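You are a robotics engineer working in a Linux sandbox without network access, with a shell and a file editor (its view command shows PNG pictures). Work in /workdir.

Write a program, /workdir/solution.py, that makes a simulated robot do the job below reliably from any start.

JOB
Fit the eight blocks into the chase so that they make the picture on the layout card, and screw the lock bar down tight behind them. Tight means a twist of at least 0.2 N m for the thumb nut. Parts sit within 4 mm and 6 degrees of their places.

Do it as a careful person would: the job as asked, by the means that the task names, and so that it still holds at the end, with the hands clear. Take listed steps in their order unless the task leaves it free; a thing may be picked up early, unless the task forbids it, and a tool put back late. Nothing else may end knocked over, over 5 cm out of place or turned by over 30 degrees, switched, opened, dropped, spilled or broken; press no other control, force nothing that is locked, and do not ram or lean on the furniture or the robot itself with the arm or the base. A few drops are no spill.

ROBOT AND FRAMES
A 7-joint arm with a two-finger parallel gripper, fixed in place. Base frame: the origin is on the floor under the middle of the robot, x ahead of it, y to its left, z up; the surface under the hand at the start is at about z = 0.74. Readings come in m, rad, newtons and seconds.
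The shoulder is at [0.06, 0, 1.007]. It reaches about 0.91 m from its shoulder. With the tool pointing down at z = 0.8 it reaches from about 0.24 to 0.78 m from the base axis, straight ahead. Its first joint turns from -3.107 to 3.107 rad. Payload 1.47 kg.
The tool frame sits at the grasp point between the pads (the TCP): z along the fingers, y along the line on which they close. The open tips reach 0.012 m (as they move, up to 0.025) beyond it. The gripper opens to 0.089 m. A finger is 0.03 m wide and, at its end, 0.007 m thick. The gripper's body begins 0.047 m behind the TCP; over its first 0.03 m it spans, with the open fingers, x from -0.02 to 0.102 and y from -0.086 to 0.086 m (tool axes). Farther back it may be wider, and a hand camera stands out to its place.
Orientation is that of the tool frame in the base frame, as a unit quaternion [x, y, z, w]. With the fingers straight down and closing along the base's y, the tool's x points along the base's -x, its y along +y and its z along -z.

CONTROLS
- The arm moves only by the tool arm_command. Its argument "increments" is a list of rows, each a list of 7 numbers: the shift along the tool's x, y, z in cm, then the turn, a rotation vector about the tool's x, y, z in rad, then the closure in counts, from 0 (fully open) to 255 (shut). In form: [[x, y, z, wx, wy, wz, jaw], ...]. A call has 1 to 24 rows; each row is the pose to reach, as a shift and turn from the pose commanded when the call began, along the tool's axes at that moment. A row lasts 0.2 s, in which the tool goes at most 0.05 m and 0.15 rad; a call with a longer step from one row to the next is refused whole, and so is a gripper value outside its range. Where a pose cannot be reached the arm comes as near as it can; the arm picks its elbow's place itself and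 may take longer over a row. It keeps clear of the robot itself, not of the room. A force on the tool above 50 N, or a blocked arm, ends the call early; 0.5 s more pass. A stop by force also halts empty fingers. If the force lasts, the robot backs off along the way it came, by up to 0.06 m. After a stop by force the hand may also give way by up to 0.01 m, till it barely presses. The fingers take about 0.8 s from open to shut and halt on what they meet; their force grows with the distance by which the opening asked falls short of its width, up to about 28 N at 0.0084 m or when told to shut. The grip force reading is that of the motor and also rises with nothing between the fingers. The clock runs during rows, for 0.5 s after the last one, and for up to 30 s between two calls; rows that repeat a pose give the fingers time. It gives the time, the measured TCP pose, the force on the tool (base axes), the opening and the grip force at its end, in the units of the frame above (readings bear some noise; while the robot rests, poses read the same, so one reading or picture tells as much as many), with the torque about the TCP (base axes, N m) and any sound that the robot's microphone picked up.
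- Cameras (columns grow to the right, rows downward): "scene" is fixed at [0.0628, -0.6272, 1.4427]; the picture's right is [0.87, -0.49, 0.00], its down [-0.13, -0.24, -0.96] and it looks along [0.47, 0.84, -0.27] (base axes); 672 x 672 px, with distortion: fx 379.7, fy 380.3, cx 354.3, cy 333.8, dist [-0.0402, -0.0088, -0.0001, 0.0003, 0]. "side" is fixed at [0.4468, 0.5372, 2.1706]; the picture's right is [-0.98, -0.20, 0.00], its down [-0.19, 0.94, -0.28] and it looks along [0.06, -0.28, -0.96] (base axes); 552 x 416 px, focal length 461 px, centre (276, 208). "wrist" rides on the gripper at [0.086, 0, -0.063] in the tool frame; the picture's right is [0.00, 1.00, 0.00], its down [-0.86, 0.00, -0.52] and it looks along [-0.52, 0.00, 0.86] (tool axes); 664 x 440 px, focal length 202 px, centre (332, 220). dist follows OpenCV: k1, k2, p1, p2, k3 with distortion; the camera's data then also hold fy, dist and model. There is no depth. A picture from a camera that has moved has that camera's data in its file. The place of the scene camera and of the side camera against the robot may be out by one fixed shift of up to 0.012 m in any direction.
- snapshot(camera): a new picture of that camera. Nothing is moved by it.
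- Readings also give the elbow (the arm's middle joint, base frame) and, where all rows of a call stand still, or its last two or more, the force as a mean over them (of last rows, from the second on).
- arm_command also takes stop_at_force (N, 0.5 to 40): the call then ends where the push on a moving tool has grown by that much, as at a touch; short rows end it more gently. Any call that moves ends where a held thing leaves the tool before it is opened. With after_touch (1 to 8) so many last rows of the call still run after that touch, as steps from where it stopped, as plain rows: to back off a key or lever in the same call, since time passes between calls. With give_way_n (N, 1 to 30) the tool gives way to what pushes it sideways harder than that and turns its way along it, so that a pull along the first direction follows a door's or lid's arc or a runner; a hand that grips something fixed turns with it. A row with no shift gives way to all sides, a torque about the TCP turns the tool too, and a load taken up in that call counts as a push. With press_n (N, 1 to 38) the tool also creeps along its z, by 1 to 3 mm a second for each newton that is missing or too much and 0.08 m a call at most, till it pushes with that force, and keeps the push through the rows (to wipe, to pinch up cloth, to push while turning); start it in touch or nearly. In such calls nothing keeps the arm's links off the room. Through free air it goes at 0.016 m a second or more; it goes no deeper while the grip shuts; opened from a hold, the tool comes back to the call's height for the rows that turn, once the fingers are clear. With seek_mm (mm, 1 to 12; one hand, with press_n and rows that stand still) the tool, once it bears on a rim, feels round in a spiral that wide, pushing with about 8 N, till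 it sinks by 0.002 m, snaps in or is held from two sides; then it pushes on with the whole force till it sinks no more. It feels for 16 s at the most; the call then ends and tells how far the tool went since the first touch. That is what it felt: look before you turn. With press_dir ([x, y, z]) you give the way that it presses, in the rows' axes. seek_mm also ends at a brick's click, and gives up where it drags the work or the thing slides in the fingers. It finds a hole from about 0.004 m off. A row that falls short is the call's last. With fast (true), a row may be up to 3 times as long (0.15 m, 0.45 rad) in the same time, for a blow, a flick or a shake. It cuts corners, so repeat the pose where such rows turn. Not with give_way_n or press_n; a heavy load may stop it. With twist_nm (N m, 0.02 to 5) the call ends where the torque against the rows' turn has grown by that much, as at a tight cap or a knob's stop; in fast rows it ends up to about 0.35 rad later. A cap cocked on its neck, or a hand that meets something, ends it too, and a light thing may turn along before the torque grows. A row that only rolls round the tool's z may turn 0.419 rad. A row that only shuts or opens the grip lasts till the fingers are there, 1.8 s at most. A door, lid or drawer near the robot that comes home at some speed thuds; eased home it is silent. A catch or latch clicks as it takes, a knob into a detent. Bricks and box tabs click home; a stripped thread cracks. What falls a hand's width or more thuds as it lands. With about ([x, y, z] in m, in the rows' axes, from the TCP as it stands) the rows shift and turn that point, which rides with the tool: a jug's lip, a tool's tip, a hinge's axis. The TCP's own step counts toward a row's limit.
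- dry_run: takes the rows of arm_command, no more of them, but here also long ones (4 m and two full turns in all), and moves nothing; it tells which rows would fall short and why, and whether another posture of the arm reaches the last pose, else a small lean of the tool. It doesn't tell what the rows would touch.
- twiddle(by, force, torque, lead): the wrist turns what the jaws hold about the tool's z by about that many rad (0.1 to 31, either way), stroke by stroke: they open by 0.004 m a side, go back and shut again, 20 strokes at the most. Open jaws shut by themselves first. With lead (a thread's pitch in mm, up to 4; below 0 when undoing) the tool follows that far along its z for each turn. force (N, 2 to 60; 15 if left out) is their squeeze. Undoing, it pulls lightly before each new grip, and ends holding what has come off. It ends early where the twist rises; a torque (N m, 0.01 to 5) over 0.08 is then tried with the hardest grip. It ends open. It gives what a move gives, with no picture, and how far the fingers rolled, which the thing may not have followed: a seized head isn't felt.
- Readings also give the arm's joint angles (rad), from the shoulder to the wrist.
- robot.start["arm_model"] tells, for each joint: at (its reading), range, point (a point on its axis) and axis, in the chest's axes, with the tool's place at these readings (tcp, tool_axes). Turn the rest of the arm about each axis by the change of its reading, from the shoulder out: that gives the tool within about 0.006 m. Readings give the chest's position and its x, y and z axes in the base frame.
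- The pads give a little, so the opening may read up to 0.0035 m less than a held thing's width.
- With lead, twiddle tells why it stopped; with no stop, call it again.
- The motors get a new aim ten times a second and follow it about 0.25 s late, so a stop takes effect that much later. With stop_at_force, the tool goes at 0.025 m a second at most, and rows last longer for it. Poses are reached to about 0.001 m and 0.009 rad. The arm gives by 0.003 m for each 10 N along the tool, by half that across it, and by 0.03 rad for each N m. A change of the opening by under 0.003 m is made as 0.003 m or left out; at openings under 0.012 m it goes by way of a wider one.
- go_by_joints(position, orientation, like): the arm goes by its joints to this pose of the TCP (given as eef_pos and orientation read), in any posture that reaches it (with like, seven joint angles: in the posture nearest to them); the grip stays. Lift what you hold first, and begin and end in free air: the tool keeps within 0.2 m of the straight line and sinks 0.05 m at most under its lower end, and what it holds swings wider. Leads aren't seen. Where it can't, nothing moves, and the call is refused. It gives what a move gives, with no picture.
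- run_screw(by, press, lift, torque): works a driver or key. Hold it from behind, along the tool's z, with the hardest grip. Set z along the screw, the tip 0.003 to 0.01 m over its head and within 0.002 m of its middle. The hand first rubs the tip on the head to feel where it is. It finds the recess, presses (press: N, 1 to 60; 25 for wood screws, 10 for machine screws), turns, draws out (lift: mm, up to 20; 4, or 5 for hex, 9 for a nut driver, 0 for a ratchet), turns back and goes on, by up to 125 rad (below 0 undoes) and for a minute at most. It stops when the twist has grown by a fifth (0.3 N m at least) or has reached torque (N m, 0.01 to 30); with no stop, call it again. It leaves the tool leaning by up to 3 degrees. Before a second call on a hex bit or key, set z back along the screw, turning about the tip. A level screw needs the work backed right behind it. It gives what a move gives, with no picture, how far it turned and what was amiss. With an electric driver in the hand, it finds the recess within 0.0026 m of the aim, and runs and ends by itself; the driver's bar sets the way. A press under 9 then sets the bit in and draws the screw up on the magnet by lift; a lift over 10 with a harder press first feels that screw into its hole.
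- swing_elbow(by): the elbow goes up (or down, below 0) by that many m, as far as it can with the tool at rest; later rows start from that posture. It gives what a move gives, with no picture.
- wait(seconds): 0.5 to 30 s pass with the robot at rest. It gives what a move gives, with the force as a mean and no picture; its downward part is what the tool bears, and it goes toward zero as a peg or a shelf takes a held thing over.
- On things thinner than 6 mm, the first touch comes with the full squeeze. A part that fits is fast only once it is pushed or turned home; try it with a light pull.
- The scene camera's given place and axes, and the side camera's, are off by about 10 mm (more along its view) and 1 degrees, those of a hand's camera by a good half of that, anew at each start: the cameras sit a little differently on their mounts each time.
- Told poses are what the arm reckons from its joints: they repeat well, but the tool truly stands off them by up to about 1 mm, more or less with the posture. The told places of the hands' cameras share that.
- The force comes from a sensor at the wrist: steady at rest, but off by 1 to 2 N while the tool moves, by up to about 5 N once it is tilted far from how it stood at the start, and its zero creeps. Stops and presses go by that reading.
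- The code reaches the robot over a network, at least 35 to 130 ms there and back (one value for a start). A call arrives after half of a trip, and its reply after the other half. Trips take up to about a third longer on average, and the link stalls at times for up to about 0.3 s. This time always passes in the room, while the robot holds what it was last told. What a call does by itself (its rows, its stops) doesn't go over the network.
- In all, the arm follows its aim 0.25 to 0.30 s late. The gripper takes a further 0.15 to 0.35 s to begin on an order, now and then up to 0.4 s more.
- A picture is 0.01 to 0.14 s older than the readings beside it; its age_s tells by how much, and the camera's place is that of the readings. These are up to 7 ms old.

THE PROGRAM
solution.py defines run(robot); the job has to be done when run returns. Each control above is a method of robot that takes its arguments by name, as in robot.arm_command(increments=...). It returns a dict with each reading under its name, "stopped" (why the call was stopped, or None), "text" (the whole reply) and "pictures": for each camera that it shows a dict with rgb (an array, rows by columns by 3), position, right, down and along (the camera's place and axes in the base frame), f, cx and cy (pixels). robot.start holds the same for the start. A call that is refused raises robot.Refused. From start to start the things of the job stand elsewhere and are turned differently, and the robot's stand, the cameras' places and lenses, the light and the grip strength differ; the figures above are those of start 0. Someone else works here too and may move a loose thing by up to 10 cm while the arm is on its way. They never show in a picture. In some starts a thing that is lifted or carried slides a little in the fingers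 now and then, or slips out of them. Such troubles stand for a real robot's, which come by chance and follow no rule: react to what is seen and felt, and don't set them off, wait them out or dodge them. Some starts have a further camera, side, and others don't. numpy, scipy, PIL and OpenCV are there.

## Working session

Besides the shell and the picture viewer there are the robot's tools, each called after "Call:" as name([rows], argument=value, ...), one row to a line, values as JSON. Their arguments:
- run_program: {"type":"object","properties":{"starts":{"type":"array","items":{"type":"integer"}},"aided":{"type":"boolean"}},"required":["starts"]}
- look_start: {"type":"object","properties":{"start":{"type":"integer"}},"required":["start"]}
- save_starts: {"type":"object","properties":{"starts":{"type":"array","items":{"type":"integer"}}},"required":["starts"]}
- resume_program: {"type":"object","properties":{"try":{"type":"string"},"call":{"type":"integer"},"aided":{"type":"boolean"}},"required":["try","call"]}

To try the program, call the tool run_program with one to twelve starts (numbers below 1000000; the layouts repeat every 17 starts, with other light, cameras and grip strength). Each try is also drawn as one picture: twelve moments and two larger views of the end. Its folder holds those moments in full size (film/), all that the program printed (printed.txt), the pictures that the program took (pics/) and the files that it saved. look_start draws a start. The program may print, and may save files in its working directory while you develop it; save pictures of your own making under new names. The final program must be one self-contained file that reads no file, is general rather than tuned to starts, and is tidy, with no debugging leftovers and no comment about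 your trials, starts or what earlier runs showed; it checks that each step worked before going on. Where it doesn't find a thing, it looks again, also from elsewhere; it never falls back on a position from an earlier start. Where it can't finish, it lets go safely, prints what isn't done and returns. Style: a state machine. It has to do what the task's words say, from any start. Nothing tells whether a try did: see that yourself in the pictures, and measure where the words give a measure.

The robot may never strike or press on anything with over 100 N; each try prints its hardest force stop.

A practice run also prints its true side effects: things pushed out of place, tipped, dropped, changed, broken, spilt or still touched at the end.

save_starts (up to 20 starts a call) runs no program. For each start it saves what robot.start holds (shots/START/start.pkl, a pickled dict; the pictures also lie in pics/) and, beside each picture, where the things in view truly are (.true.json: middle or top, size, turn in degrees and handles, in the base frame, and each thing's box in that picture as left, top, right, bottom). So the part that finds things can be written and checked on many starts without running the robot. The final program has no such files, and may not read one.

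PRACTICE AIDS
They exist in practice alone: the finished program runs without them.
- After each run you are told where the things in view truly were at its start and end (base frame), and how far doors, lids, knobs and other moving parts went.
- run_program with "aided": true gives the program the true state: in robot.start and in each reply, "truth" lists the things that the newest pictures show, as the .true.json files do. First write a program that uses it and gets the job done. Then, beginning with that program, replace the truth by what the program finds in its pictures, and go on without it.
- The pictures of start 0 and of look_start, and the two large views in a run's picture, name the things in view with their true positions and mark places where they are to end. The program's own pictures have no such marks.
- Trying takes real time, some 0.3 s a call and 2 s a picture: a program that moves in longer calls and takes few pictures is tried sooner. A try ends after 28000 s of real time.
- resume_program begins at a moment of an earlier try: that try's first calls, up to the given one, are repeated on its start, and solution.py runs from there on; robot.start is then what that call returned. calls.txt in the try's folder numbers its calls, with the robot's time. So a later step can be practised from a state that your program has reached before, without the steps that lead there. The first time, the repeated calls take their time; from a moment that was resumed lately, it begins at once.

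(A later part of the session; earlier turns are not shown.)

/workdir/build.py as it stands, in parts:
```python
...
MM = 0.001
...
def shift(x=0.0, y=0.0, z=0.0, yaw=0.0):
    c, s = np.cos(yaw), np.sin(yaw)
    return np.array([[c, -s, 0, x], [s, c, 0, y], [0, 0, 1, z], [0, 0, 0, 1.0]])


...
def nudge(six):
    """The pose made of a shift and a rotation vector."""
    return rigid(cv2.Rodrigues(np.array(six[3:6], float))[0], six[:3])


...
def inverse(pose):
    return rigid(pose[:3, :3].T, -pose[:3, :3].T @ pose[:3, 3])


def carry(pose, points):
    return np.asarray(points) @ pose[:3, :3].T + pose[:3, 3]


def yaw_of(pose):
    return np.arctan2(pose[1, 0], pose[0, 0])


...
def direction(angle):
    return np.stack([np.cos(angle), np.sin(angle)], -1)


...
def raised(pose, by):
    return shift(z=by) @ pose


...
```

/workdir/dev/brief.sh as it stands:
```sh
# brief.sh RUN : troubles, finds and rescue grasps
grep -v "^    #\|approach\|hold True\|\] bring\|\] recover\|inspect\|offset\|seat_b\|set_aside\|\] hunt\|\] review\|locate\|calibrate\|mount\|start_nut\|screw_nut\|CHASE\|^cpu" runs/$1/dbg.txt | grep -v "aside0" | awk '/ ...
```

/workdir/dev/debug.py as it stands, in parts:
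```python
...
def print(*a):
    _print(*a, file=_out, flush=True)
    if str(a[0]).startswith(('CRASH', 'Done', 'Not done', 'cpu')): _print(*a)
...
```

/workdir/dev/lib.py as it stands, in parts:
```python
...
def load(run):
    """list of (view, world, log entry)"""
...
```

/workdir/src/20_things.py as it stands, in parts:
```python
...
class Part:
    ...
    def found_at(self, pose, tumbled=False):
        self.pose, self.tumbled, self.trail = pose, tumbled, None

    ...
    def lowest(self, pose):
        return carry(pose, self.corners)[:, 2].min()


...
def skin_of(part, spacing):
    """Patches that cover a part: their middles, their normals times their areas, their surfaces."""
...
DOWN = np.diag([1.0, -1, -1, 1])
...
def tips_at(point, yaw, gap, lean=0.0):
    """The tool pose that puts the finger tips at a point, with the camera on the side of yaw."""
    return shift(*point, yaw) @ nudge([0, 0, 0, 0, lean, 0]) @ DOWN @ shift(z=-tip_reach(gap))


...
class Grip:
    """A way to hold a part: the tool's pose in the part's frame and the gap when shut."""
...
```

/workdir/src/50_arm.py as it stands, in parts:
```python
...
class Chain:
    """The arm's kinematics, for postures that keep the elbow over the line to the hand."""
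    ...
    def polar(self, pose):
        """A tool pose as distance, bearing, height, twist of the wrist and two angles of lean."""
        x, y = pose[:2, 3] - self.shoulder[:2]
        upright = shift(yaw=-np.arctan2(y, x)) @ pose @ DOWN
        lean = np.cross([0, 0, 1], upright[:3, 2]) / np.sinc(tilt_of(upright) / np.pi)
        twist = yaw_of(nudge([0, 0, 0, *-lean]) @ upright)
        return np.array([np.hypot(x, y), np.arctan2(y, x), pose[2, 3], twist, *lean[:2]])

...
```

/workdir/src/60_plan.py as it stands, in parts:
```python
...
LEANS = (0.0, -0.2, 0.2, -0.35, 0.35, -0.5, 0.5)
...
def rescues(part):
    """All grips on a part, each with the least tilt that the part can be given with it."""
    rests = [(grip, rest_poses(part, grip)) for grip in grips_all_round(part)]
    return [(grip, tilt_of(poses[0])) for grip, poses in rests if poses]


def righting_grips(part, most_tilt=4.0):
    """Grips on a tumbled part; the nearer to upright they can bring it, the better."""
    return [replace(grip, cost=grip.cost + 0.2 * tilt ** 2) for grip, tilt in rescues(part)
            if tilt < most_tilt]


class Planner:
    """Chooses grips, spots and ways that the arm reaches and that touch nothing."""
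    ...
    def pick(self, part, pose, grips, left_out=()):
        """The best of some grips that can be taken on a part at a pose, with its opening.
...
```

```bash
cd /workdir; for r in runs/052_*; do echo == $r; grep "WRING\|tighten_nut\|TWIST" $r/dbg.txt | sed 's/.*tighten_nut.*/--/; s/.*TWIST.*/stall/; s/    WRING //; s/\.0//g'; done | cut -c1-190
```

```text
== runs/052_start300
stall
left  -45..45 grip 27.8 4 5 7 8 15 12 8 9 6 1 0 6 13 19 21 23 24 25 32 32 35 | 199
stall
right -45..45 grip 28.1 14 18 23 19 24 28 32 27 24 26 23 21 | 10 199
--
left  -45..45 grip 27.6 6 13 13 16 13 24 21 26 29 26 33 29 22 | 10 186
--
right -45..45 grip 27.9 32 32 27 28 20 | 9 186
right -45..45 grip 27.6 24 30 29 32 25 24 26 22 | 8 186
right -45..45 grip 27.6 28 32 28 26 19 | 7 186
--
left  -45..45 grip 27.4 29 30 28 28 26 22 22 18 | 7 185
left  -45..45 grip 27.7 23 30 31 28 27 22 | 7 184
left  -45..45 grip 28.1 27 32 32 28 27 22 | 7 183
--
right -45..45 grip 27.6 24 30 27 25 24 23 23 21 | 6 183
right -45..45 grip 28.1 21 27 33 25 27 26 25 19 | 5 183
== runs/052_start301
stall
left  -45..45 grip 28 11 10 8 1 4 -1 1 10 15 22 18 24 25 26 28 28 24 25 21 21 17 | 237
stall
right -45..45 grip 27.9 3 -6 2 8 12 20 26 24 24 32 30 28 20 | 333 237
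--
left  -45..45 grip 28.3 9 14 17 19 20 24 22 25 23 30 20 | 333 226
left  -45..45 grip 27.9 17 29 29 25 21 20 | 333 225
left  -45..45 grip 27.6 21 31 27 26 22 | 333 224
--
right -45..45 grip 27.8 16 27 32 31 20 | 332 224
right -45..45 grip 27.9 24 29 33 21 | 331 224
--
left  -45..45 grip 27.8 20 23 30 28 27 25 24 15 | 331 223
left  -45..45 grip 27.8 23 27 29 23 23 22 22 19 | 331 222
left  -45..45 grip 28.3 27 24 26 25 23 20 20 16 | 331 221
--
right -45..45 grip 28 25 27 25 26 26 22 20 20 20 17 | 330 221
right -45..45 grip 27.4 22 26 28 30 21 | 330 221
right -45..45 grip 27.6 28 26 26 20 | 329 221
== runs/052_start302
stall
left  -45..45 grip 28.1 33 35 | 105
stall
right -40..40 grip 28 8 13 25 23 26 29 29 33 34 | 105 155
--
left  -45..45 grip 27.6 10 10 9 18 20 17 26 25 33 32 35 | 92 155
--
right -40..40 grip 27.9 24 31 34 | 92 154
--
left  -45..45 grip 28.1 25 31 36 | 91 154
--
right -40..40 grip 27.4 30 34 | 91 153
== runs/052_start303
stall
left  -45..45 grip 27.7 8 11 17 21 22 23 31 31 37 | 65
stall
right -45..45 grip 28 14 8 7 18 22 24 30 29 30 29 39 | 62 65
--
left  -45..45 grip 28.2 13 11 14 18 20 27 26 30 26 35 | 62 53
--
right -45..45 grip 28.1 30 38 | 62 53
--
left  -45..45 grip 28.1 29 29 33 36 | 62 52
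--
right -45..45 grip 28.1 29 37 | 61 52
== runs/052_start304
stall
left  -45..45 grip 28.6 6 7 14 18 23 21 26 28 32 33 35 | 243
== runs/052_start305
stall
left  -40..35 grip 23 8 10 9 7 3 1 11 16 22 26 31 27 25 25 22 | 153
stall
right -45..35 grip 22.9 2 0 9 15 15 18 23 25 24 27 25 29 24 22 21 19 | 153 153
--
left  -40..35 grip 23.4 10 10 15 14 19 20 22 23 26 22 20 21 17 | 142 153
left  -40..35 grip 23.2 23 24 29 26 25 19 | 141 153
left  -40..35 grip 22.9 25 28 21 21 20 | 141 153
--
right -45..35 grip 22.7 28 28 21 22 21 19 | 141 152
right -45..35 grip 22.8 19 26 26 25 26 22 21 21 20 19 16 | 141 151
right -45..35 grip 23.2 14 18 22 27 26 23 18 | 141 150
--
left  -40..35 grip 22.8 22 25 28 28 23 21 20 | 140 150
left  -40..35 grip 23.3 25 27 30 25 25 24 21 | 139 150
left  -40..35 grip 23.1 27 26 22 26 24 20 22 21 17 | 138 150
--
right -45..35 grip 23.5 24 29 24 23 24 21 22 20 | 138 149
right -45..35 grip 22.8 23 26 28 28 25 22 21 18 | 138 148
right -45..35 grip 22.8 24 30 26 24 20 | 138 148
== runs/052_start306
stall
left  -40..40 grip 26.5 21 24 24 23 24 23 18 19 17 | 46
stall
right -45..45 grip 26 11 9 6 6 1 0 6 13 14 19 19 19 29 27 25 27 23 23 21 19 | 46 88
--
left  -40..40 grip 25.8 6 8 11 11 17 18 20 23 27 26 31 25 22 | 33 88
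left  -40..40 grip 26 24 29 24 22 23 20 | 32 88
left  -40..40 grip 26.1 20 27 29 25 23 19 | 31 88
--
right -45..45 grip 25.9 16 20 26 26 28 23 23 23 21 21 18 | 31 86
right -45..45 grip 25.8 29 32 27 25 21 | 31 86
right -45..45 grip 26.1 23 30 29 26 25 22 22 19 | 31 85
--
left  -40..40 grip 25.7 22 26 26 23 24 20 20 19 19 16 | 30 85
left  -40..40 grip 25.6 20 26 31 30 26 22 | 29 85
left  -40..40 grip 26.2 19 18 31 26 23 19 | 29 85
--
right -45..45 grip 25.9 21 24 28 26 26 23 24 21 21 16 | 29 84
right -45..45 grip 25.7 21 25 31 21 | 29 83
right -45..45 grip 25.2 27 31 30 22 | 29 83
== runs/052_start307
stall
left  -45..45 grip 27.8 1 7 17 19 23 28 29 32 38 | 36
stall
right -45..45 grip 28.7 8 13 15 18 27 25 24 22 22 21 21 18 | 78 36
--
left  -45..45 grip 28.2 10 10 16 21 23 19 28 25 37 | 78 25
--
right -45..45 grip 28 24 28 26 25 24 24 17 | 76 25
right -45..45 grip 28.7 29 30 29 28 26 21 | 75 25
right -45..45 grip 28.3 32 29 30 29 27 25 20 | 73 25
--
left  -45..45 grip 27.8 28 29 36 | 73 24
--
right -45..45 grip 27.7 29 29 34 | 72 24
```

```bash
cd /workdir; sh dev/brief.sh 052_start304 150
```

```text
[135s #95 v20] push_home small square 
[454s #328 v51] push_home hook 
 WRING left -45..45 grip 28 6 7 14 18 23 21 26 28 32 33 35 | 243.0
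Trouble: the right slipped out of the fingers
 tumble right share 0.41 tilt 64 [343 546 752] true [343 546 751.] 70 [386 453 773.] 0 @[-146 195 -3]
Trouble: the fingers cannot get at the right
 tumble right share 0.37 tilt 71 [342 546 751] true [343 546 751.] 70 [386 453 773.] 0 @[-147 196 -2]
Trouble: the fingers cannot get at the right
 tumble right share 0.40 tilt 66 [343 546 752] true [343 546 751.] 70 [386 453 773.] 0 @[-147 195 -3]
Trouble: the fingers cannot get at the right
 tumble right share 0.38 tilt 72 [343 546 751] true [343 546 751.] 70 [386 453 773.] 0 @[-147 195 -2]
Trouble: the fingers cannot get at the right
 tumble right share 0.38 tilt 67 [343 546 752] true [343 546 751.] 70 [386 453 773.] 0 @[-146 195 -2]
Trouble: the fingers cannot get at the right
 tumble right share 0.36 tilt 65 [343 545 752] true [343 546 751.] 70 [386 453 773.] 0 @[-146 195 -3]
Trouble: the fingers cannot get at the right
 tumble right share 0.39 tilt 66 [343 546 752] true [343 546 751.] 70 [386 453 773.] 0 @[-146 196 -3]
Trouble: the fingers cannot get at the right
 tumble right share 0.37 tilt 67 [343 546 751] true [343 546 751.] 70 [386 453 773.] 0 @[-146 195 -3]
Trouble: the fingers cannot get at the right
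 tumble right share 0.39 tilt 67 [343 545 752 ] true [343 546 751.] 70 [386 453 773.] 0 @[-146 195 -3 ]
Trouble: the fingers cannot get at the right
 tumble right share 0.39 tilt 72 [342 546 751] true [343 546 751.] 70 [386 453 773.] 0 @[-147 195 -2]
Trouble: the fingers cannot get at the right
 tumble right share 0.39 tilt 65 [343 545 752] true [343 546 751.] 70 [386 453 773.] 0 @[-146 195 -2]
Trouble: the fingers cannot get at the right
[1105s #761 v112] finish right 
Not done: the right is not tight
```

View /workdir/runs/052_start304/film.png

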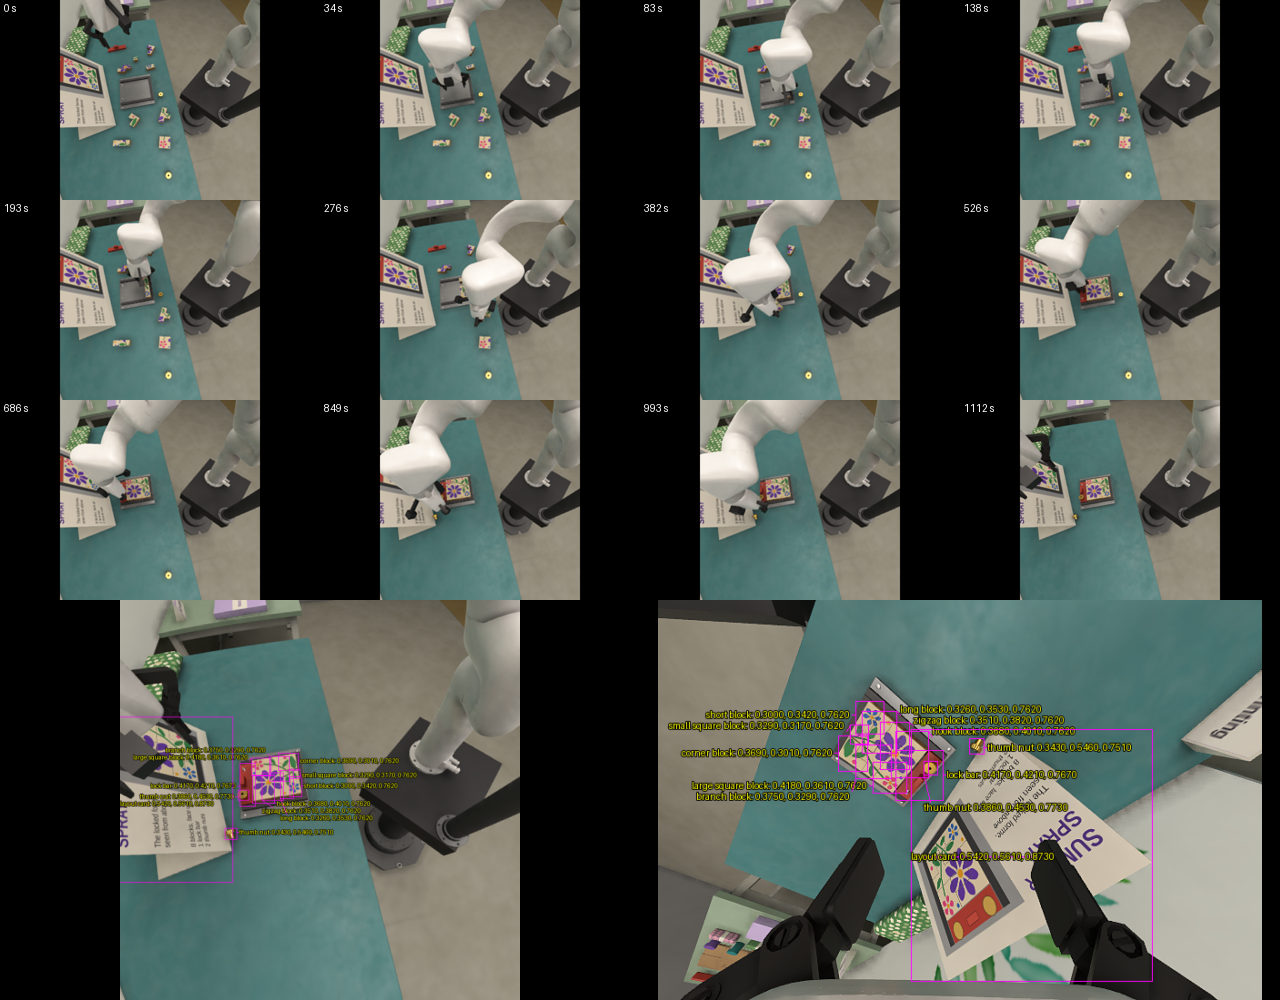

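```bash
cd /workdir; cp -r src dev/src_v21; sed -n 130,260p src/40_world.py; cat src/45_tumble.py; grep -n -B8 -A6 "slipped" runs/052_start304/dbg.txt | cut -c1-200; cat dev/lib.py
```

```text
        return fit_level(view, pose, part.marks, (reach, (reach + 1) / 2, 1.5, 1.5),
                         **self.surroundings(part))

    def search(self, parts, views, middle, half, least_worth):
        """Look for level parts in a square of the table. Gives those that were found."""
        if not parts:
            return []
        plan = Plan(views, middle, half, self.table + BLOCK_TOP, [self.card_body()])
        for pose, boxes in self.part_bodies(*parts):
            plan.blank(pose, boxes)
        found = []
        for part in sorted(parts, key=lambda one: (one.kind == "nut", -len(one.marks))):
            fits = []
            for score, top in plan.matches(part.pattern, 4, turns=1 if part.kind == "nut" else 36):
                if score > 0.5:
                    view = self.best_view(views, top)
                    owner = self.owner(part, [one for one in parts if one not in found], top)
                    fit = self.trace_part(view, owner, self.lowered(view, part, top), 4 * MM)
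                    fits.append((score + fit.agreement, owner, fit.pose, top))
            worth, owner, pose, top = max(fits, key=lambda entry: entry[0], default=[0] * 4)
            if worth > least_worth and (owner.pose is None or apart(owner.pose, pose) < 0.13):
                owner.found_at(pose)
                plan.blank(top, part.boxes)
                found.append(owner)
        return found

    @staticmethod
    def owner(part, sought, pose):
        """Which part a find is: as the nuts look alike, the one that was nearest, or is lost."""
        if part.kind != "nut":
            return part
        return min((one for one in sought if one.kind == "nut"),
                   key=lambda nut: 0.02 if nut.pose is None else apart(nut.pose, pose))

    def lowered(self, view, part, top):
        """The pose of a part whose face was seen along the line of sight to a level pose."""
        ground, camera = self.ground_at(part, top), view.pose[:3, 3]
        share = (ground + part.face - camera[2]) / (top[2, 3] - camera[2])
        return shift(*(camera + share * (top[:3, 3] - camera))[:2], ground, yaw_of(top))

    def in_sight(self, view, part):
        """Whether a view shows enough of a part's place to tell if the part is there."""
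        face = np.vstack([points for _, points, _ in part.pattern[:-1]])
        face = carry(part.pose, np.c_[face, np.full(len(face), part.face)])
        covers = [view.gripper] + self.part_bodies(part)
        shown = view.shows(view.project(face)) & (view.hits(face, covers) > 0.98)
        sight = view.pose[:3, 3] - face.mean(0)
        distance = np.linalg.norm(sight)
        return shown.mean() > 0.6 and distance < 0.26 and sight[2] > 0.45 * distance

    def observe(self, view, left_out=None, forget=True):
        """Bring the places of the parts near the hand up to date. Gives those that were seen."""
        seen = []
        parts = [part for part in self.parts if part is not left_out and not part.tumbled]
        for part in parts:
            if part.pose is not None and self.in_sight(view, part):
                fits = [self.trace_part(view, part, part.pose, slack * MM) for slack in (1.5, 4)]
                fit = max(fits, key=lambda one: one.agreement)
                if fit.agreement > 0.72:
                    part.pose = fit.pose
                    seen.append(part)
                elif forget and not part.fitted:
                    part.lose()
        unseen = [part for part in parts if part not in seen and not part.fitted]
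        return seen + self.search(unseen, [view], view.tool[:2, 3], 0.16, 1.5)

    def adopt(self, part, pose, views):
        """Take over a pose that may be any way up; its edges tell whether the part is level.

        A nut that is found over a stud sits on its thread, and is that stud's nut from then on.
        """
        for nut in self.loose():
            stud = self.chase @ nut.home @ shift(z=THREAD_START)
            if part.kind == nut.kind == "nut" and apart(pose @ shift(z=NUT_TOP / 2), stud) < 5 * MM:
                part.pose, part.trail, part.tumbled = nut.pose, nut.trail, nut.tumbled
                nut.found_at(stud, tumbled=True)
                return
        part.found_at(pose)
        if tilt_of(pose) < 0.07 and abs(pose[2, 3] - self.ground_at(part, pose)) < 2.5 * MM:
            level = shift(*pose[:3, 3], yaw_of(pose))
            fit = self.trace_part(self.best_view(views, pose), part, level, 2 * MM)
            if fit.agreement > 0.72:
                part.pose = fit.pose
                return
        part.tumbled = part.suspect or not self.in_place(part)

    # Room for the hand

    def room(self, tool, gap, left_out=(), cargo=None):
        """How far the hand, and the points of a cargo in its frame, stay from everything."""
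        points = hand_points(round(gap / MM))
        points = carry(tool, points if cargo is None else np.vstack([points, cargo]))
        least = min(AMPLE, HEIGHT_WORTH[2] * (points[:, 2].min() - self.table))
        if least < 0:
            return least
        card, boxes = self.card_body()
        least = min(least, box_distance(carry(inverse(card), points), boxes).min() - CARD_MARGIN)
        for pose, boxes in [(self.chase, CHASE_BOXES)] + self.part_bodies(*left_out):
            if apart(pose, tool) < 0.18 + np.abs(boxes).max():
                local = carry(inverse(pose), points)
                low, high = boxes[..., 0].min(0) - AMPLE, boxes[..., 1].max(0) + AMPLE
                least = box_distance(local[((low < local) & (local < high)).all(1)] * HEIGHT_WORTH,
                                     boxes * HEIGHT_WORTH[:, None]).min(initial=least)
        return least

    def heights(self, spots):
        """The height of what is known to lie at some spots of the table."""
        points = np.c_[spots.reshape(-1, 2), np.full(spots[..., 0].size, self.table)]
        heights = points[:, 2].copy()
        for pose, boxes in [(self.chase, CHASE_BOXES)] + self.part_bodies():
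            x, y, _ = carry(inverse(pose), points).T
            for (left, right), (front, back), (_, top) in boxes + [MM, -MM]:
                inside = (left < x) & (x < right) & (front < y) & (y < back) & (tilt_of(pose) < 0.1)
                heights[inside] = np.maximum(heights[inside], pose[2, 3] + top + MM)
        return heights.reshape(spots.shape[:-1])

    def inland(self, spots):
        """How far spots lie inside the edge of the table; 0 for those that are not on it."""
        plan = self.table_plan
        cells = np.clip((spots - plan.origin) / plan.STEP, 0, len(plan.table) - 1).astype(int)
        return plan.inland[cells[..., 0], cells[..., 1]]


# --------------------------------------------------------------------------- tumbled parts

def surface_weights():
    """How well each paint suits each surface; on a part, another part's paint counts half."""
    return np.float32([[1 if paint in paints else 0.5 * (paints != BARE and paint not in BARE)
                        for paints in SURFACES.values()] for paint in PAINTS])


class Clues:
    """How much better each surface explains each pixel of a view than the known things do."""

    def __init__(self, view, world):
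        self.view = view
        suits = paint_shares(view.raw * view.eye.gains) @ surface_weights()
        pixels = np.stack(np.meshgrid(*map(np.arange, view.size)), -1)
        camera = view.pose[:3, 3]
        rays = np.dstack([(pixels - view.centre) / view.focal, np.ones(pixels.shape[:2])])
        rays = rays @ view.pose[:3, :3].T
        self.depth = (world.table - camera[2]) / np.minimum(rays[..., 2], -0.01)
        usable = (view.open_pixels([world.card_body()])
                  * (world.inland((camera + self.depth[..., None] * rays)[..., :2]) > 0))
        known = suits[..., 0].copy()
        for part in [None] + [part for part in world.parts if part.pose is not None]:
            body = (part.pose, part.boxes) if part else (world.chase, CHASE_BOXES)
            depth = np.full(known.shape, np.inf)
            covered = view.open_pixels([body]) < usable
            depth[covered] = view.hits(camera + rays[covered], [body])
            front = depth < self.depth
            self.depth[front] = depth[front]
            if part and front.any():
                skin, _, surfaces = skin_of(part, 2 * MM)
                spots = carry(inverse(part.pose), camera + depth[front, None] * rays[front])
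                known[front] = suits[front, surfaces[cKDTree(skin).query(spots)[1]]]
        self.gains = np.float32((suits - known[..., None]) * usable[..., None])
        self.usable = usable
        self.blurred = lru_cache(maxsize=None)(
            lambda blur: cv2.GaussianBlur(self.gains, (0, 0), blur))

    def unexplained(self, points):
        """How much the view lacks at some points, and whether it shows them at all."""
        column, row = np.clip(np.rint(self.view.project(points)), 0, self.view.size - 1).T
        pixel = row.astype(int), column.astype(int)
        return self.gains.max(-1)[pixel], self.usable[pixel]

    def support(self, turns, origins, skin, blur):
        """For each of many poses of a skin: the gain in pixels that it would bring."""
        view, (points, areas, surfaces) = self.view, skin
        camera = inverse(view.pose)
        turns, origins = np.float32(camera[:3, :3] @ turns), np.float32(carry(camera, origins))
        x, y, depth = (turns @ points.T + origins[..., None]).transpose(1, 0, 2)
        scale = np.float32(view.focal) / np.maximum(depth, 0.02)
        facing = -np.einsum("mi,mij->mj", origins, turns) @ areas.T - np.sum(areas * points, 1)
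        column, row = (np.clip(way * scale + np.float32(middle + 0.5), 0, size - 1).astype(int)
                       for way, middle, size in zip((x, y), view.centre, view.size))
        pixel = row * view.size[0] + column
        size = np.maximum(facing, 0) * scale ** 3 * (depth < self.depth.take(pixel) + 3 * MM)
        gains = self.blurred(blur).take(pixel * len(SURFACES) + surfaces)
        return np.sum(size * gains, 1) / view.focal


def likely_spots(world, clues, middle, half):
    """Points in space, each with the weight of the sign that a lost part lies there."""
    line = np.arange(-half, half, 4 * MM)
    points = np.stack(np.meshgrid(middle[0] + line, middle[1] + line,
                                  world.table + np.array([12, 22, 33, 45]) * MM), -1)
    lack, shown = np.sum([one.unexplained(points.reshape(-1, 3)) for one in clues], 0)
    sign = cv2.blur((lack / (shown + 0.3)).reshape(points.shape[:3]), (5, 5))
    return points.reshape(-1, 3), sign.ravel()


class Tumble:
    """Finds how a part lies, in any pose, by trying very many against the clues of some views."""
    HALF = 0.11

    def __init__(self, world, part, clues, middle):
        self.world, self.part, self.clues, self.middle = world, part, clues, middle
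        self.chance = np.random.default_rng(part.tries)
        self.centre = skin_of(part, 5 * MM)[0].mean(0)
        line = np.arange(-self.HALF, self.HALF, MM)
        self.ground = world.heights(middle + np.stack(np.meshgrid(line, line, indexing="ij"), -1))

    def rest(self, turns, centres):
        """Raise centres till the part sinks into nothing."""
        points = (self.part.corners - self.centre) @ turns.transpose(0, 2, 1)
        cell = (points[..., :2] + centres[:, None, :2] - self.middle + self.HALF) / MM
        cell = np.clip(np.rint(cell).astype(int), 0, len(self.ground) - 1)
        least = (self.ground[cell[..., 0], cell[..., 1]] - points[..., 2]).max(1)
        return np.c_[centres[:, :2], np.maximum(centres[:, 2], least)]

    def scores(self, turns, centres, spacing, blur):
        """The gain of each pose; as things come to rest low, height counts against it."""
        skin, origins = skin_of(self.part, spacing), centres - turns @ self.centre
        gain = np.concatenate([
            sum(one.support(turns[first:first + 200], origins[first:first + 200], skin, blur)
                for one in self.clues) for first in range(0, len(turns), 200)])
        return gain * np.exp((self.world.table - centres[:, 2]) / 0.15)

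    def guesses(self, count):
        spots, sign = likely_spots(self.world, self.clues, self.middle, 0.06)
        odds = np.maximum(sign, 1e-3) ** 5
        centres = spots[self.chance.choice(len(spots), count, p=odds / odds.sum())]
        side, yaw = self.chance.uniform(-np.pi, np.pi, (2, count))
        tilt = self.chance.choice(np.radians([0, 15, 30, 45, 70, 90, 90, 125, 180]), count)
        side = np.where(tilt > 1.5, np.round(side / (np.pi / 4)) * np.pi / 4, side)
        turns = Rotation.from_euler("zxz", np.c_[side, tilt, yaw]).as_matrix()
        return turns, self.rest(turns, centres * [1, 1, 0])

    def climb(self, turns, centres, step, brood, *look):
        """Let each pose give way to the best of some poses near it."""
        count = len(turns)
        moves = self.chance.normal(0, step, (count, brood, 6))
        moves *= self.chance.random(moves.shape) < 0.5
        moves[:, 0] = 0
        moves = moves.reshape(-1, 6)
        lever = np.std(self.part.corners, 0)
        lever = np.sqrt(np.sum(lever ** 2) - lever ** 2)
        turns = turns.repeat(brood, 0) @ Rotation.from_rotvec(moves[:, 3:] / lever).as_matrix()
        centres = centres.repeat(brood, 0) + moves[:, :3]
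        centres[1::2, 2] = 0
        centres = self.rest(turns, centres)
        scores = self.scores(turns, centres, *look)
        best = np.arange(count) * brood + scores.reshape(count, brood).argmax(1)
        return turns[best], centres[best], scores[best]

    def twins(self, turn, centre):
        """A pose and its half turns: they may share an outline and differ only in a detail."""
        hub = self.part.boxes[0].mean(1) - self.centre
        turns = turn * np.array([[1, 1, 1], [1, -1, -1], [-1, 1, -1], [-1, -1, 1]])[:, None]
        centres = self.rest(turns, centre + (turn - turns) @ hub)
        return [rigid(one, middle - one @ self.centre) for one, middle in zip(turns, centres)]

    def true_gain(self, pose):
        """The gain of a pose, without the patches that the part itself hides."""
        skin, gain = skin_of(self.part, 2 * MM), 0.0
        for one in self.clues:
            shown = one.view.hits(carry(pose, skin[0]), [(pose, self.part.boxes)]) > 0.99
            gain += one.support(pose[None, :3, :3], pose[None, :3, 3],
                                [column[shown] for column in skin], 0.7)[0]
        return gain

    def solve(self):
        """The best pose's gain, that gain as a share of the part's image, and the pose."""
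        turns, centres = self.guesses(6000)
        scores = self.scores(turns, centres, 7 * MM, 3.0)
        for keep, step, brood, spacing, blur in ((200, 4, 6, 7, 3.0), (50, 2.5, 12, 5, 2.0),
                                                 (12, 1.3, 30, 3, 1.0), (3, 0.6, 60, 2, 0.7)):
            best = np.argsort(-scores)[:keep]
            turns, centres = turns[best], centres[best]
            for _ in range(10):
                turns, centres, scores = self.climb(turns, centres, step * MM, brood,
                                                    spacing * MM, blur)
        best = np.argmax(scores)
        area = np.linalg.norm(skin_of(self.part, 5 * MM)[1], axis=1).sum() / 4
        size = sum(area * one.view.focal ** 2 / np.sum((one.view.pose[:3, 3] - centres[best]) ** 2)
                   for one in self.clues)
        poses = self.twins(turns[best], centres[best])
        pose = max(poses, key=self.true_gain) if self.part.kind == "bar" else poses[0]
        return scores[best], scores[best] / size, pose
169-    #519 arm_ [ -0.3  -0.4  40.9  -0.1  -0.  -45.2] F[-0.3 -0.3  0.5] gap 25.1 
170-    #524 arm_ [-0.3 -0.4 40.7 -0.1 -0.1 25.2] F[ 0.4 -0.2  0.5] gap 25.1 TWIST0.12
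171-    WRING left  -45..45 grip 28.6 6 7 14 18 23 21 26 28 32 33 35 | 243.0
172-[804s #542 v65] approach right thumb nut  
173-[810s #545 v66] grasp right thumb nut w26 back0 aside0 tumbled0 [ 0.  0. 33.] y[-0.5 -0.9  0. ] lean -0 tilt 0 q [ 1.3  0.6  0.5  1.8 -0.3  0.9  0.3]
174-    #547 arm_ [-480.6 -171.    11.6   -0.1   -0.   132.1] F[-0.1 -0.3  0.4] gap 39.7 
175-[820s #553 v68] bring right thumb nut  
176-    #555 arm_ [-121.4    1.6   32.1    0.1    0.2   30.9] F[ 0.3 -0.4  0.9] gap 0.0 stopped in row 18: the held thing left the tool; the commanded pose is now the measured one
177:Trouble: the right thumb nut slipped out of the fingers
178-[830s #555 v68] recover right thumb nut  
179-[832s #557 v68] hunt right thumb nut  
180-    tumble right thumb nut share 0.41 tilt 64 [343.6 546.1 752.4] true [343. 546. 751.] 70 [386. 453. 773.] 0 chase [-146.3  195.3   -3.2]
181-Trouble: the fingers cannot get at the right thumb nut
182-[856s #575 v72] recover right thumb nut  
183-[866s #577 v72] hunt right thumb nut  
import glob,pickle,sys,os,time
exec(compile(''.join(open(f).read() for f in sorted(glob.glob('/workdir/src/*.py'))),'/workdir/build.py','exec'))
open('/workdir/build.py','w').write(''.join(open(f).read() for f in sorted(glob.glob('/workdir/src/*.py'))))
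np.set_printoptions(suppress=True,linewidth=180,precision=3)
def old_views(run,eye):
    L=pickle.load(open(f'/workdir/runs/{run}/log.pkl','rb'));out=[]
    for l in L:
        v=View(l['pic'],rigid(l['R'],l['p']),l['gap'],eye);v.tag=l['tag'];v.truth=l['truth'];v.q=l['q'];out.append(v)
    return out
def eye1():
    e=Eye();g=pickle.load(open('/workdir/dev/g1.pkl','rb'));e.mount=nudge([g['c%d'%i] for i in range(6)]);return e
def grid(ims,cols):
    ims=list(ims)
    while len(ims)%cols: ims.append(ims[0]*0)
    return np.vstack([np.hstack(ims[i:i+cols]) for i in range(0,len(ims),cols)])
def save(name,rgb): cv2.imwrite('/workdir/view/'+name,np.uint8(np.clip(rgb,0,255))[:,:,::-1])
def truth_pose(t):
    p=shift(*t['centre'][:2],t['foot_top_z'][0],np.radians(t['yaw']))
    return p@shift(0,0.005) if t['name']=='lock bar' else p
def all_truth(V):
    T={}
    for v in V:
        for t in v.truth: T[(t['name'],round(t['centre'][0],2),round(t['centre'][1],2))]=t
    return list(T.values())
RUNS=[os.path.basename(r) for r in sorted(glob.glob('/workdir/runs/00[78]_*'))]
def crop(v,P,half=40,s=5,fit=None):
    c=np.round(v.project(np.array([P]))[0]);M=np.float32([[s,0,-(c[0]-half)*s],[0,s,-(c[1]-half)*s]])
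    im=cv2.warpAffine(v.raw,M,(2*half*s,2*half*s),flags=cv2.INTER_CUBIC)
    if fit is not None and len(fit.trace.points):
        t=fit.trace;m=t.misses(fit.pose)
        for u,p,mm in zip(t.pixels,v.project(carry(fit.pose,t.points)),m):
            cv2.circle(im,tuple(np.int32((u-c+half)*s)),1,(0,255,0) if abs(mm)<.8 else (255,0,0),-1)
            if abs(mm)>=.8: cv2.circle(im,tuple(np.int32((p-c+half)*s)),1,(255,255,255),-1)
        cv2.putText(im,f'{fit.agreement:.2f}',(4,16),0,.6,(255,255,255),2)
    return im
def load(run):
    """list of (view, world, log entry)"""
    out=[]
    for l in pickle.load(open(f'/workdir/runs/{run}/log.pkl','rb')):
        w=World.__new__(World);w.__dict__.update(_W.__dict__);w.eye=Eye();w.parts=[replace(p,pose=a,fitted=b) for p,(a,b) in zip(_W.parts,l['poses'])]
        w.eye.mount,w.eye.gains,w.chase,w.card,w.table=l['mount'],l['gains'],l['chase'],l['card'],l['table']
        w.table_plan=l.get('plan') or (out[-1].w.table_plan if out else None)
        pic=dict(l['pic'])
        if pic['rgb'].ndim==1: pic['rgb']=cv2.imdecode(pic['rgb'],1)
        v=View(pic,rigid(l['R'],l['p']),l['gap'],w.eye);v.tag=l['tag'];v.truth=l['truth'];v.l=l;v.w=w
        v.part=next((p for p in w.parts if p.name==l['part']),None);out.append(v)
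    return out
_W=World()
def mm(pose): return np.round(six_of(pose)*[1e3,1e3,1e3,57.3,57.3,57.3],1)
```

```bash
cd /workdir/dev; cat t30.py | head -30; cat drop3.py; cat > t40.py <<'EOF'
from lib import *
start=pickle.load(open(glob.glob('/workdir/shots/*/start.pkl')[0],'rb'));chain=Chain(start)
V=load('052_start304');v=V[-1];w=v.w
finds=[f for x in V for f in x.l.get('finds',[])];pose=finds[-1][1][2]
nut=w.parts[-1];nut.found_at(pose,True);pl=Planner(w,chain)
print('in card frame',carry(inverse(w.card)@pose,[0,0,.0115])*1e3,(inverse(w.card)@pose)[:3,2])
print(len(rescues(nut)))
def rough_grips(part):
    points = carry(part.pose, skin_of(part, 2*MM)[0]); middle = points.mean(0)
    for yaw, lean, offset in itertools.product(np.radians(range(0, 360, 10)), LEANS, np.array((0, 4, 8, -4, -8))*MM):
        across = (points - middle)[:, :2] @ direction(yaw + np.pi/2)
        spot = middle[:2] + offset*direction(yaw) + (across.max()+across.min())/2 * direction(yaw + np.pi/2)
        tool = tips_at([*spot, middle[2] - 4*MM], yaw, np.ptp(across), lean)
        yield Grip(inverse(part.pose) @ tool, np.ptp(across), abs(offset) + 0.02*abs(lean))
x0=carry(inverse(w.card)@pose,[0,0,.0115])[0]
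for x in (x0,0.0,-x0):
  out=[]
  for yaw in range(0,360,15):
    p=shift(yaw=np.radians(yaw))@nudge([0,0,0,0,np.radians(70),0]);p=raised(p,-nut.lowest(p))
    c=carry(p,nut.corners);p=w.card@shift(x,-(c[:,1]-c[:,2]/np.tan(np.radians(62))).max())@p
    nut.found_at(p,True)
    a=pl.pick(nut,p,righting_grips(nut));b=pl.pick(nut,p,list(rough_grips(nut)))
    out.append('%d:%s%s'%(yaw,'G' if a else '-','r' if b else '-'))
  print(carry(inverse(w.chase),p[:3,3])*1e3,' '.join(out))
for r in sorted(glob.glob('/workdir/runs/052_*')+glob.glob('/workdir/runs/030_*')):
    l=pickle.load(open(r+'/log.pkl','rb'))[-1]
    print(r[-8:],(carry(inverse(l['card'])@l['chase'],[[-.1,.173,0],[.1,.173,0]])[:,:2]*1e3).round().ravel(),end=' | ')
EOF
time python3 t40.py
```

```text
# how near the table's edge do carries go
from lib import *
start=pickle.load(open(sorted(glob.glob('/workdir/shots/*/start.pkl'))[0],'rb'))
chain=Chain(start);ims=[]
for r in sorted(sum([glob.glob('/workdir/runs/%s_*'%b) for b in sys.argv[1:]],[])):
    V=load(os.path.basename(r))
    w=[v for v in V if v.tag=='approach'][0].w
    ov=[v for v in V if v.tag=='locate']
    for v in ov: v.eye=w.eye
    w.find_card(ov);plan=Plan(ov,w.chase[:2,3],0.65,w.table)
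    D=cv2.distanceTransform(plan.table,cv2.DIST_L2,5)*plan.STEP
    im=np.dstack([plan.table*60,plan.table*60+plan.layer(['table'])*80,plan.seen*90]).astype(np.uint8).copy()
    out=[]
    for a,b in zip(V,V[1:]):
        if a.tag=='grasp' and b.tag in('bring','set_aside'):
            ww=b.w;ww.__dict__.update({k:v for k,v in w.__dict__.items() if k.startswith('table_')});P=Planner(ww,chain);hold=b.l['hold'];part=b.part
            s=P.lifted(part,a.tool@hold)@inverse(hold)
            goal=b.tool
            if b.tag=='set_aside':
                g=Grip(inverse(hold),b.l['width'],0);t=time.time();goal=P.lifted(part,P.parking(part,g,s))@g.tool;out.append('(%.1fs)'%(time.time()-t))
            try: poses=P.route(s,goal,b.l['gap'],part,carry(hold,part.corners))
            except Trouble: out.append('none');continue
            c=np.int32((np.array([s]+poses)[:,:2,3]-plan.origin)/plan.STEP)
            d=D[c[:,0],c[:,1]]
            cv2.polylines(im,[c[:,::-1].copy()],False,(255,255,0) if part.kind=='nut' else (255,255,255) if b.tag=='bring' else (255,0,0),1)
            out.append('%s%s%d/%d'%(part.kind[0] if part.kind!='block' else '','*'*(b.tag!='bring'),d.min()*100,d[0]*100))
    print(r[-8:],*out);ims.append(im[100:550,100:550])
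save('edge.png',grid(ims,4))

# ---- practice: bar and nuts first, each let fall from a tilted hand
_mp = make_parts
def make_parts():
    p = _mp(); return p[8:] + p[:8]
_choose = Job.choose
def choose(s):
    return s.finish if all(p.fitted for p in s.world.parts[:3]) else _choose(s)
Job.choose = choose
_follow = Arm.follow; _D = dict(done={}, rng=None)
def follow(s, poses, **o):
    j = _S['job']
    if _S['state'] == 'bring' and j.hold is not None and len(poses) > 4 and _D['done'].get(j.part.name, 0) < 3:
        if _D['rng'] is None: _D['rng'] = np.random.default_rng(int(abs(j.world.eye.mount[0, 3]) * 1e7))
        _D['done'][j.part.name] = _D['done'].get(j.part.name, 0) + 1; _S['state'] = 'drop'
        k = _D['rng'].choice(len(poses) - 1)
        _follow(s, poses[:k] + [between(poses[max(k - 1, 0)], poses[k], _D['rng'].random())])
        t = raised(s.aim, .015) @ nudge([0, 0, 0, *_D['rng'].uniform(-.5, .5, 2), 0]) if _D['done'][j.part.name] > 1 else s.aim
        if j.world.room(t, s.gap, [j.part], carry(j.hold, j.part.corners)) > .008 and j.planner.reaches(t): s.follow(s.way_to(t))
        s.open_to(j.grip.width + .008); s.follow(s.way_to(raised(s.aim, .03))); s.open_to(0); print('    DROP')
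        return False
    return _follow(s, poses, **o)
Arm.follow = follow
in card frame [-170.852   -7.45    11.931] [ 0.907 -0.035  0.42 ]
19893
[-137.311  200.728   -2.794] 0:-- 15:-- 30:-- 45:G- 60:G- 75:-- 90:-- 105:-- 120:G- 135:-- 150:-- 165:-- 180:-- 195:-- 210:-- 225:-- 240:-- 255:-- 270:-- 285:G- 300:-- 315:-- 330:-- 345:--
[ 29.151 239.21   -2.794] 0:-- 15:-- 30:-- 45:G- 60:-- 75:-- 90:-- 105:G- 120:G- 135:-- 150:-- 165:G- 180:-- 195:-- 210:-- 225:-- 240:-- 255:-- 270:G- 285:G- 300:-- 315:-- 330:-- 345:--
[195.612 277.693  -2.794] 0:-- 15:G- 30:Gr 45:Gr 60:-r 75:-r 90:Gr 105:Gr 120:Gr 135:Gr 150:Gr 165:G- 180:-- 195:-- 210:-r 225:-r 240:-r 255:Gr 270:Gr 285:Gr 300:-r 315:-r 330:-r 345:--
start107 [ -89. -115.  110. -136.] | start111 [-226.  -78.  -26.  -82.] | start112 [ -85. -134.  112.  -95.] | start114 [ -13. -159.  184. -127.] | start115 [-171. -121.   28. -135.] | start118 [-105.  -10.   95.  -11.] | start119 [-150.  -47.   49.  -30.] | start200 [-171. -120.   28. -134.] | start201 [ -37. -134.  159. -175.] | start204 [-151.  -45.   48.  -29.] | start300 [ 17. -63. 217. -60.] | start301 [ -24. -157.  175. -135.] | start302 [-171. -121.   29. -135.] | start303 [ -45. -133.  148. -183.] | start304 [-141.  -40.   54.  -85.] | start305 [-107.   -9.   93.  -13.] | start306 [-150.  -47.   49.  -30.] | start307 [ -18. -146.  170.  -79.] | 
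real	3m17.199s
user	3m16.847s
sys	0m0.320s
```

```bash
cd /workdir/dev; cat > t41.py <<'EOF'
from lib import *
for r in sorted(glob.glob('/workdir/runs/052_*')+glob.glob('/workdir/runs/030_*')):
    L=pickle.load(open(r+'/log.pkl','rb'))
    t=[t for l in L for t in (l['truth'] or []) if 'card' in t['name']]
    if t: print(r[-3:],(carry(inverse(L[-1]['card']),t[0]['centre'])*1e3).round(1),round(t[0]['yaw']-np.degrees(yaw_of(L[-1]['card'])),1),end=' | ')
EOF
python3 t41.py; grep -n CARD_MARGIN ../src/*.py
```

```text
107 [  1.6  96.2 133.1] -1.7 | 111 [  0.1  95.6 133.1] -0.5 | 112 [ -0.1  97.2 131.2] -0.4 | 114 [ -0.7  97.2 132.9] 1.5 | 115 [  0.4  95.  132.7] -0.8 | 118 [ -0.2  99.7 132.7] 0.0 | 119 [  2.   94.7 132.6] -1.3 | 200 [  1.4  95.7 132.5] -1.1 | 201 [ -1.8  95.8 131.9] 0.9 | 204 [ -1.1  97.1 133.6] -1.0 | 300 [  3.2  95.5 132.1] -0.8 | 301 [ -1.1  97.  132.9] -0.9 | 302 [  1.4  95.  133.2] -0.9 | 303 [  1.6  95.3 132.8] -1.8 | 304 [  0.2  95.2 132.5] -1.4 | 305 [ -0.4  97.3 132.4] -0.8 | 306 [  0.2  95.6 132.7] -1.0 | 307 [  0.9  96.  131.8] -0.6 | ../src/40_world.py:5:CARD_MARGIN = 5 * MM
../src/40_world.py:226:        least = min(least, box_distance(carry(inverse(card), points), boxes).min() - CARD_MARGIN)
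```

```bash
cd /workdir/dev; cat > t42.py <<'EOF'
from lib import *
import lib
start=pickle.load(open(glob.glob('/workdir/shots/*/start.pkl')[0],'rb'));chain=Chain(start)
V=load(sys.argv[1]);v=V[-1];w=v.w
nut=w.parts[-1];pl=Planner(w,chain);nut.fitted=False
def rough_grips(part):
    points = carry(part.pose, skin_of(part, 2*MM)[0]); middle = points.mean(0)
    for yaw, lean, offset in itertools.product(np.radians(range(0, 360, 10)), (0,.3,-.3,.6,-.6), np.array((0, 5, 9, -5, -9))*MM):
        across = (points - middle)[:, :2] @ direction(yaw + np.pi/2)
        spot = middle[:2] + offset*direction(yaw) + (across.max()+across.min())/2 * direction(yaw + np.pi/2)
        tool = tips_at([*spot, middle[2] - 7*MM+15*MM*abs(np.sin(lean))], yaw, np.ptp(across), lean)
        yield Grip(inverse(part.pose) @ tool, np.ptp(across), abs(offset) + 0.02*abs(lean))
lib.CARD_MARGIN=0
for x in (-.17,0.0,.17):
  out=[]
  for yaw in range(0,360,20):
    p=shift(yaw=np.radians(yaw))@nudge([0,0,0,0,np.radians(70),0]);p=raised(p,-nut.lowest(p))
    c=carry(p,nut.corners);p=w.card@shift(x,-(c[:,1]-c[:,2]/np.tan(np.radians(62))).max())@p
    nut.found_at(p,True)
    a=pl.pick(nut,p,righting_grips(nut));b=pl.pick(nut,p,list(rough_grips(nut)))
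    out.append('%d:%s%s'%(yaw,'G' if a else '-','r' if b else '-'))
  print(carry(inverse(w.chase),p[:3,3])*1e3,'dist %.2f'%chain.polar(shift(*p[:3,3])@DOWN)[0],' '.join(out))
EOF
(python3 t42.py 052_start304 > o1.txt &  python3 t42.py 052_start306 > o2.txt; wait); cat o1.txt o2.txt
```

```text
[-136.541  201.18    -2.794] dist 0.62 0:Gr 20:-r 40:Gr 60:Gr 80:Gr 100:Gr 120:Gr 140:-r 160:-r 180:-r 200:-r 220:-r 240:Gr 260:-r 280:-r 300:Gr 320:-r 340:-r
[ 29.09  239.471  -2.794] dist 0.64 0:-r 20:-r 40:Gr 60:Gr 80:Gr 100:Gr 120:Gr 140:-r 160:Gr 180:Gr 200:-r 220:-r 240:Gr 260:-r 280:Gr 300:Gr 320:-r 340:-r
[194.722 277.761  -2.794] dist 0.71 0:-r 20:Gr 40:Gr 60:Gr 80:Gr 100:Gr 120:Gr 140:Gr 160:Gr 180:Gr 200:-r 220:-r 240:Gr 260:Gr 280:Gr 300:Gr 320:-r 340:-r
[-116.425  218.152   -2.794] dist 0.68 0:Gr 20:-r 40:Gr 60:Gr 80:Gr 100:Gr 120:Gr 140:Gr 160:-r 180:-r 200:-r 220:-r 240:Gr 260:Gr 280:Gr 300:Gr 320:-r 340:-r
[ 52.958 203.678  -2.794] dist 0.68 0:-r 20:-r 40:-- 60:-- 80:-- 100:-- 120:-- 140:-- 160:-- 180:G- 200:-- 220:-- 240:-- 260:G- 280:-- 300:-- 320:-- 340:-r
[222.34  189.204  -2.794] dist 0.72 0:-r 20:Gr 40:Gr 60:Gr 80:Gr 100:Gr 120:Gr 140:Gr 160:Gr 180:Gr 200:-r 220:-r 240:Gr 260:Gr 280:Gr 300:Gr 320:-r 340:-r
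```

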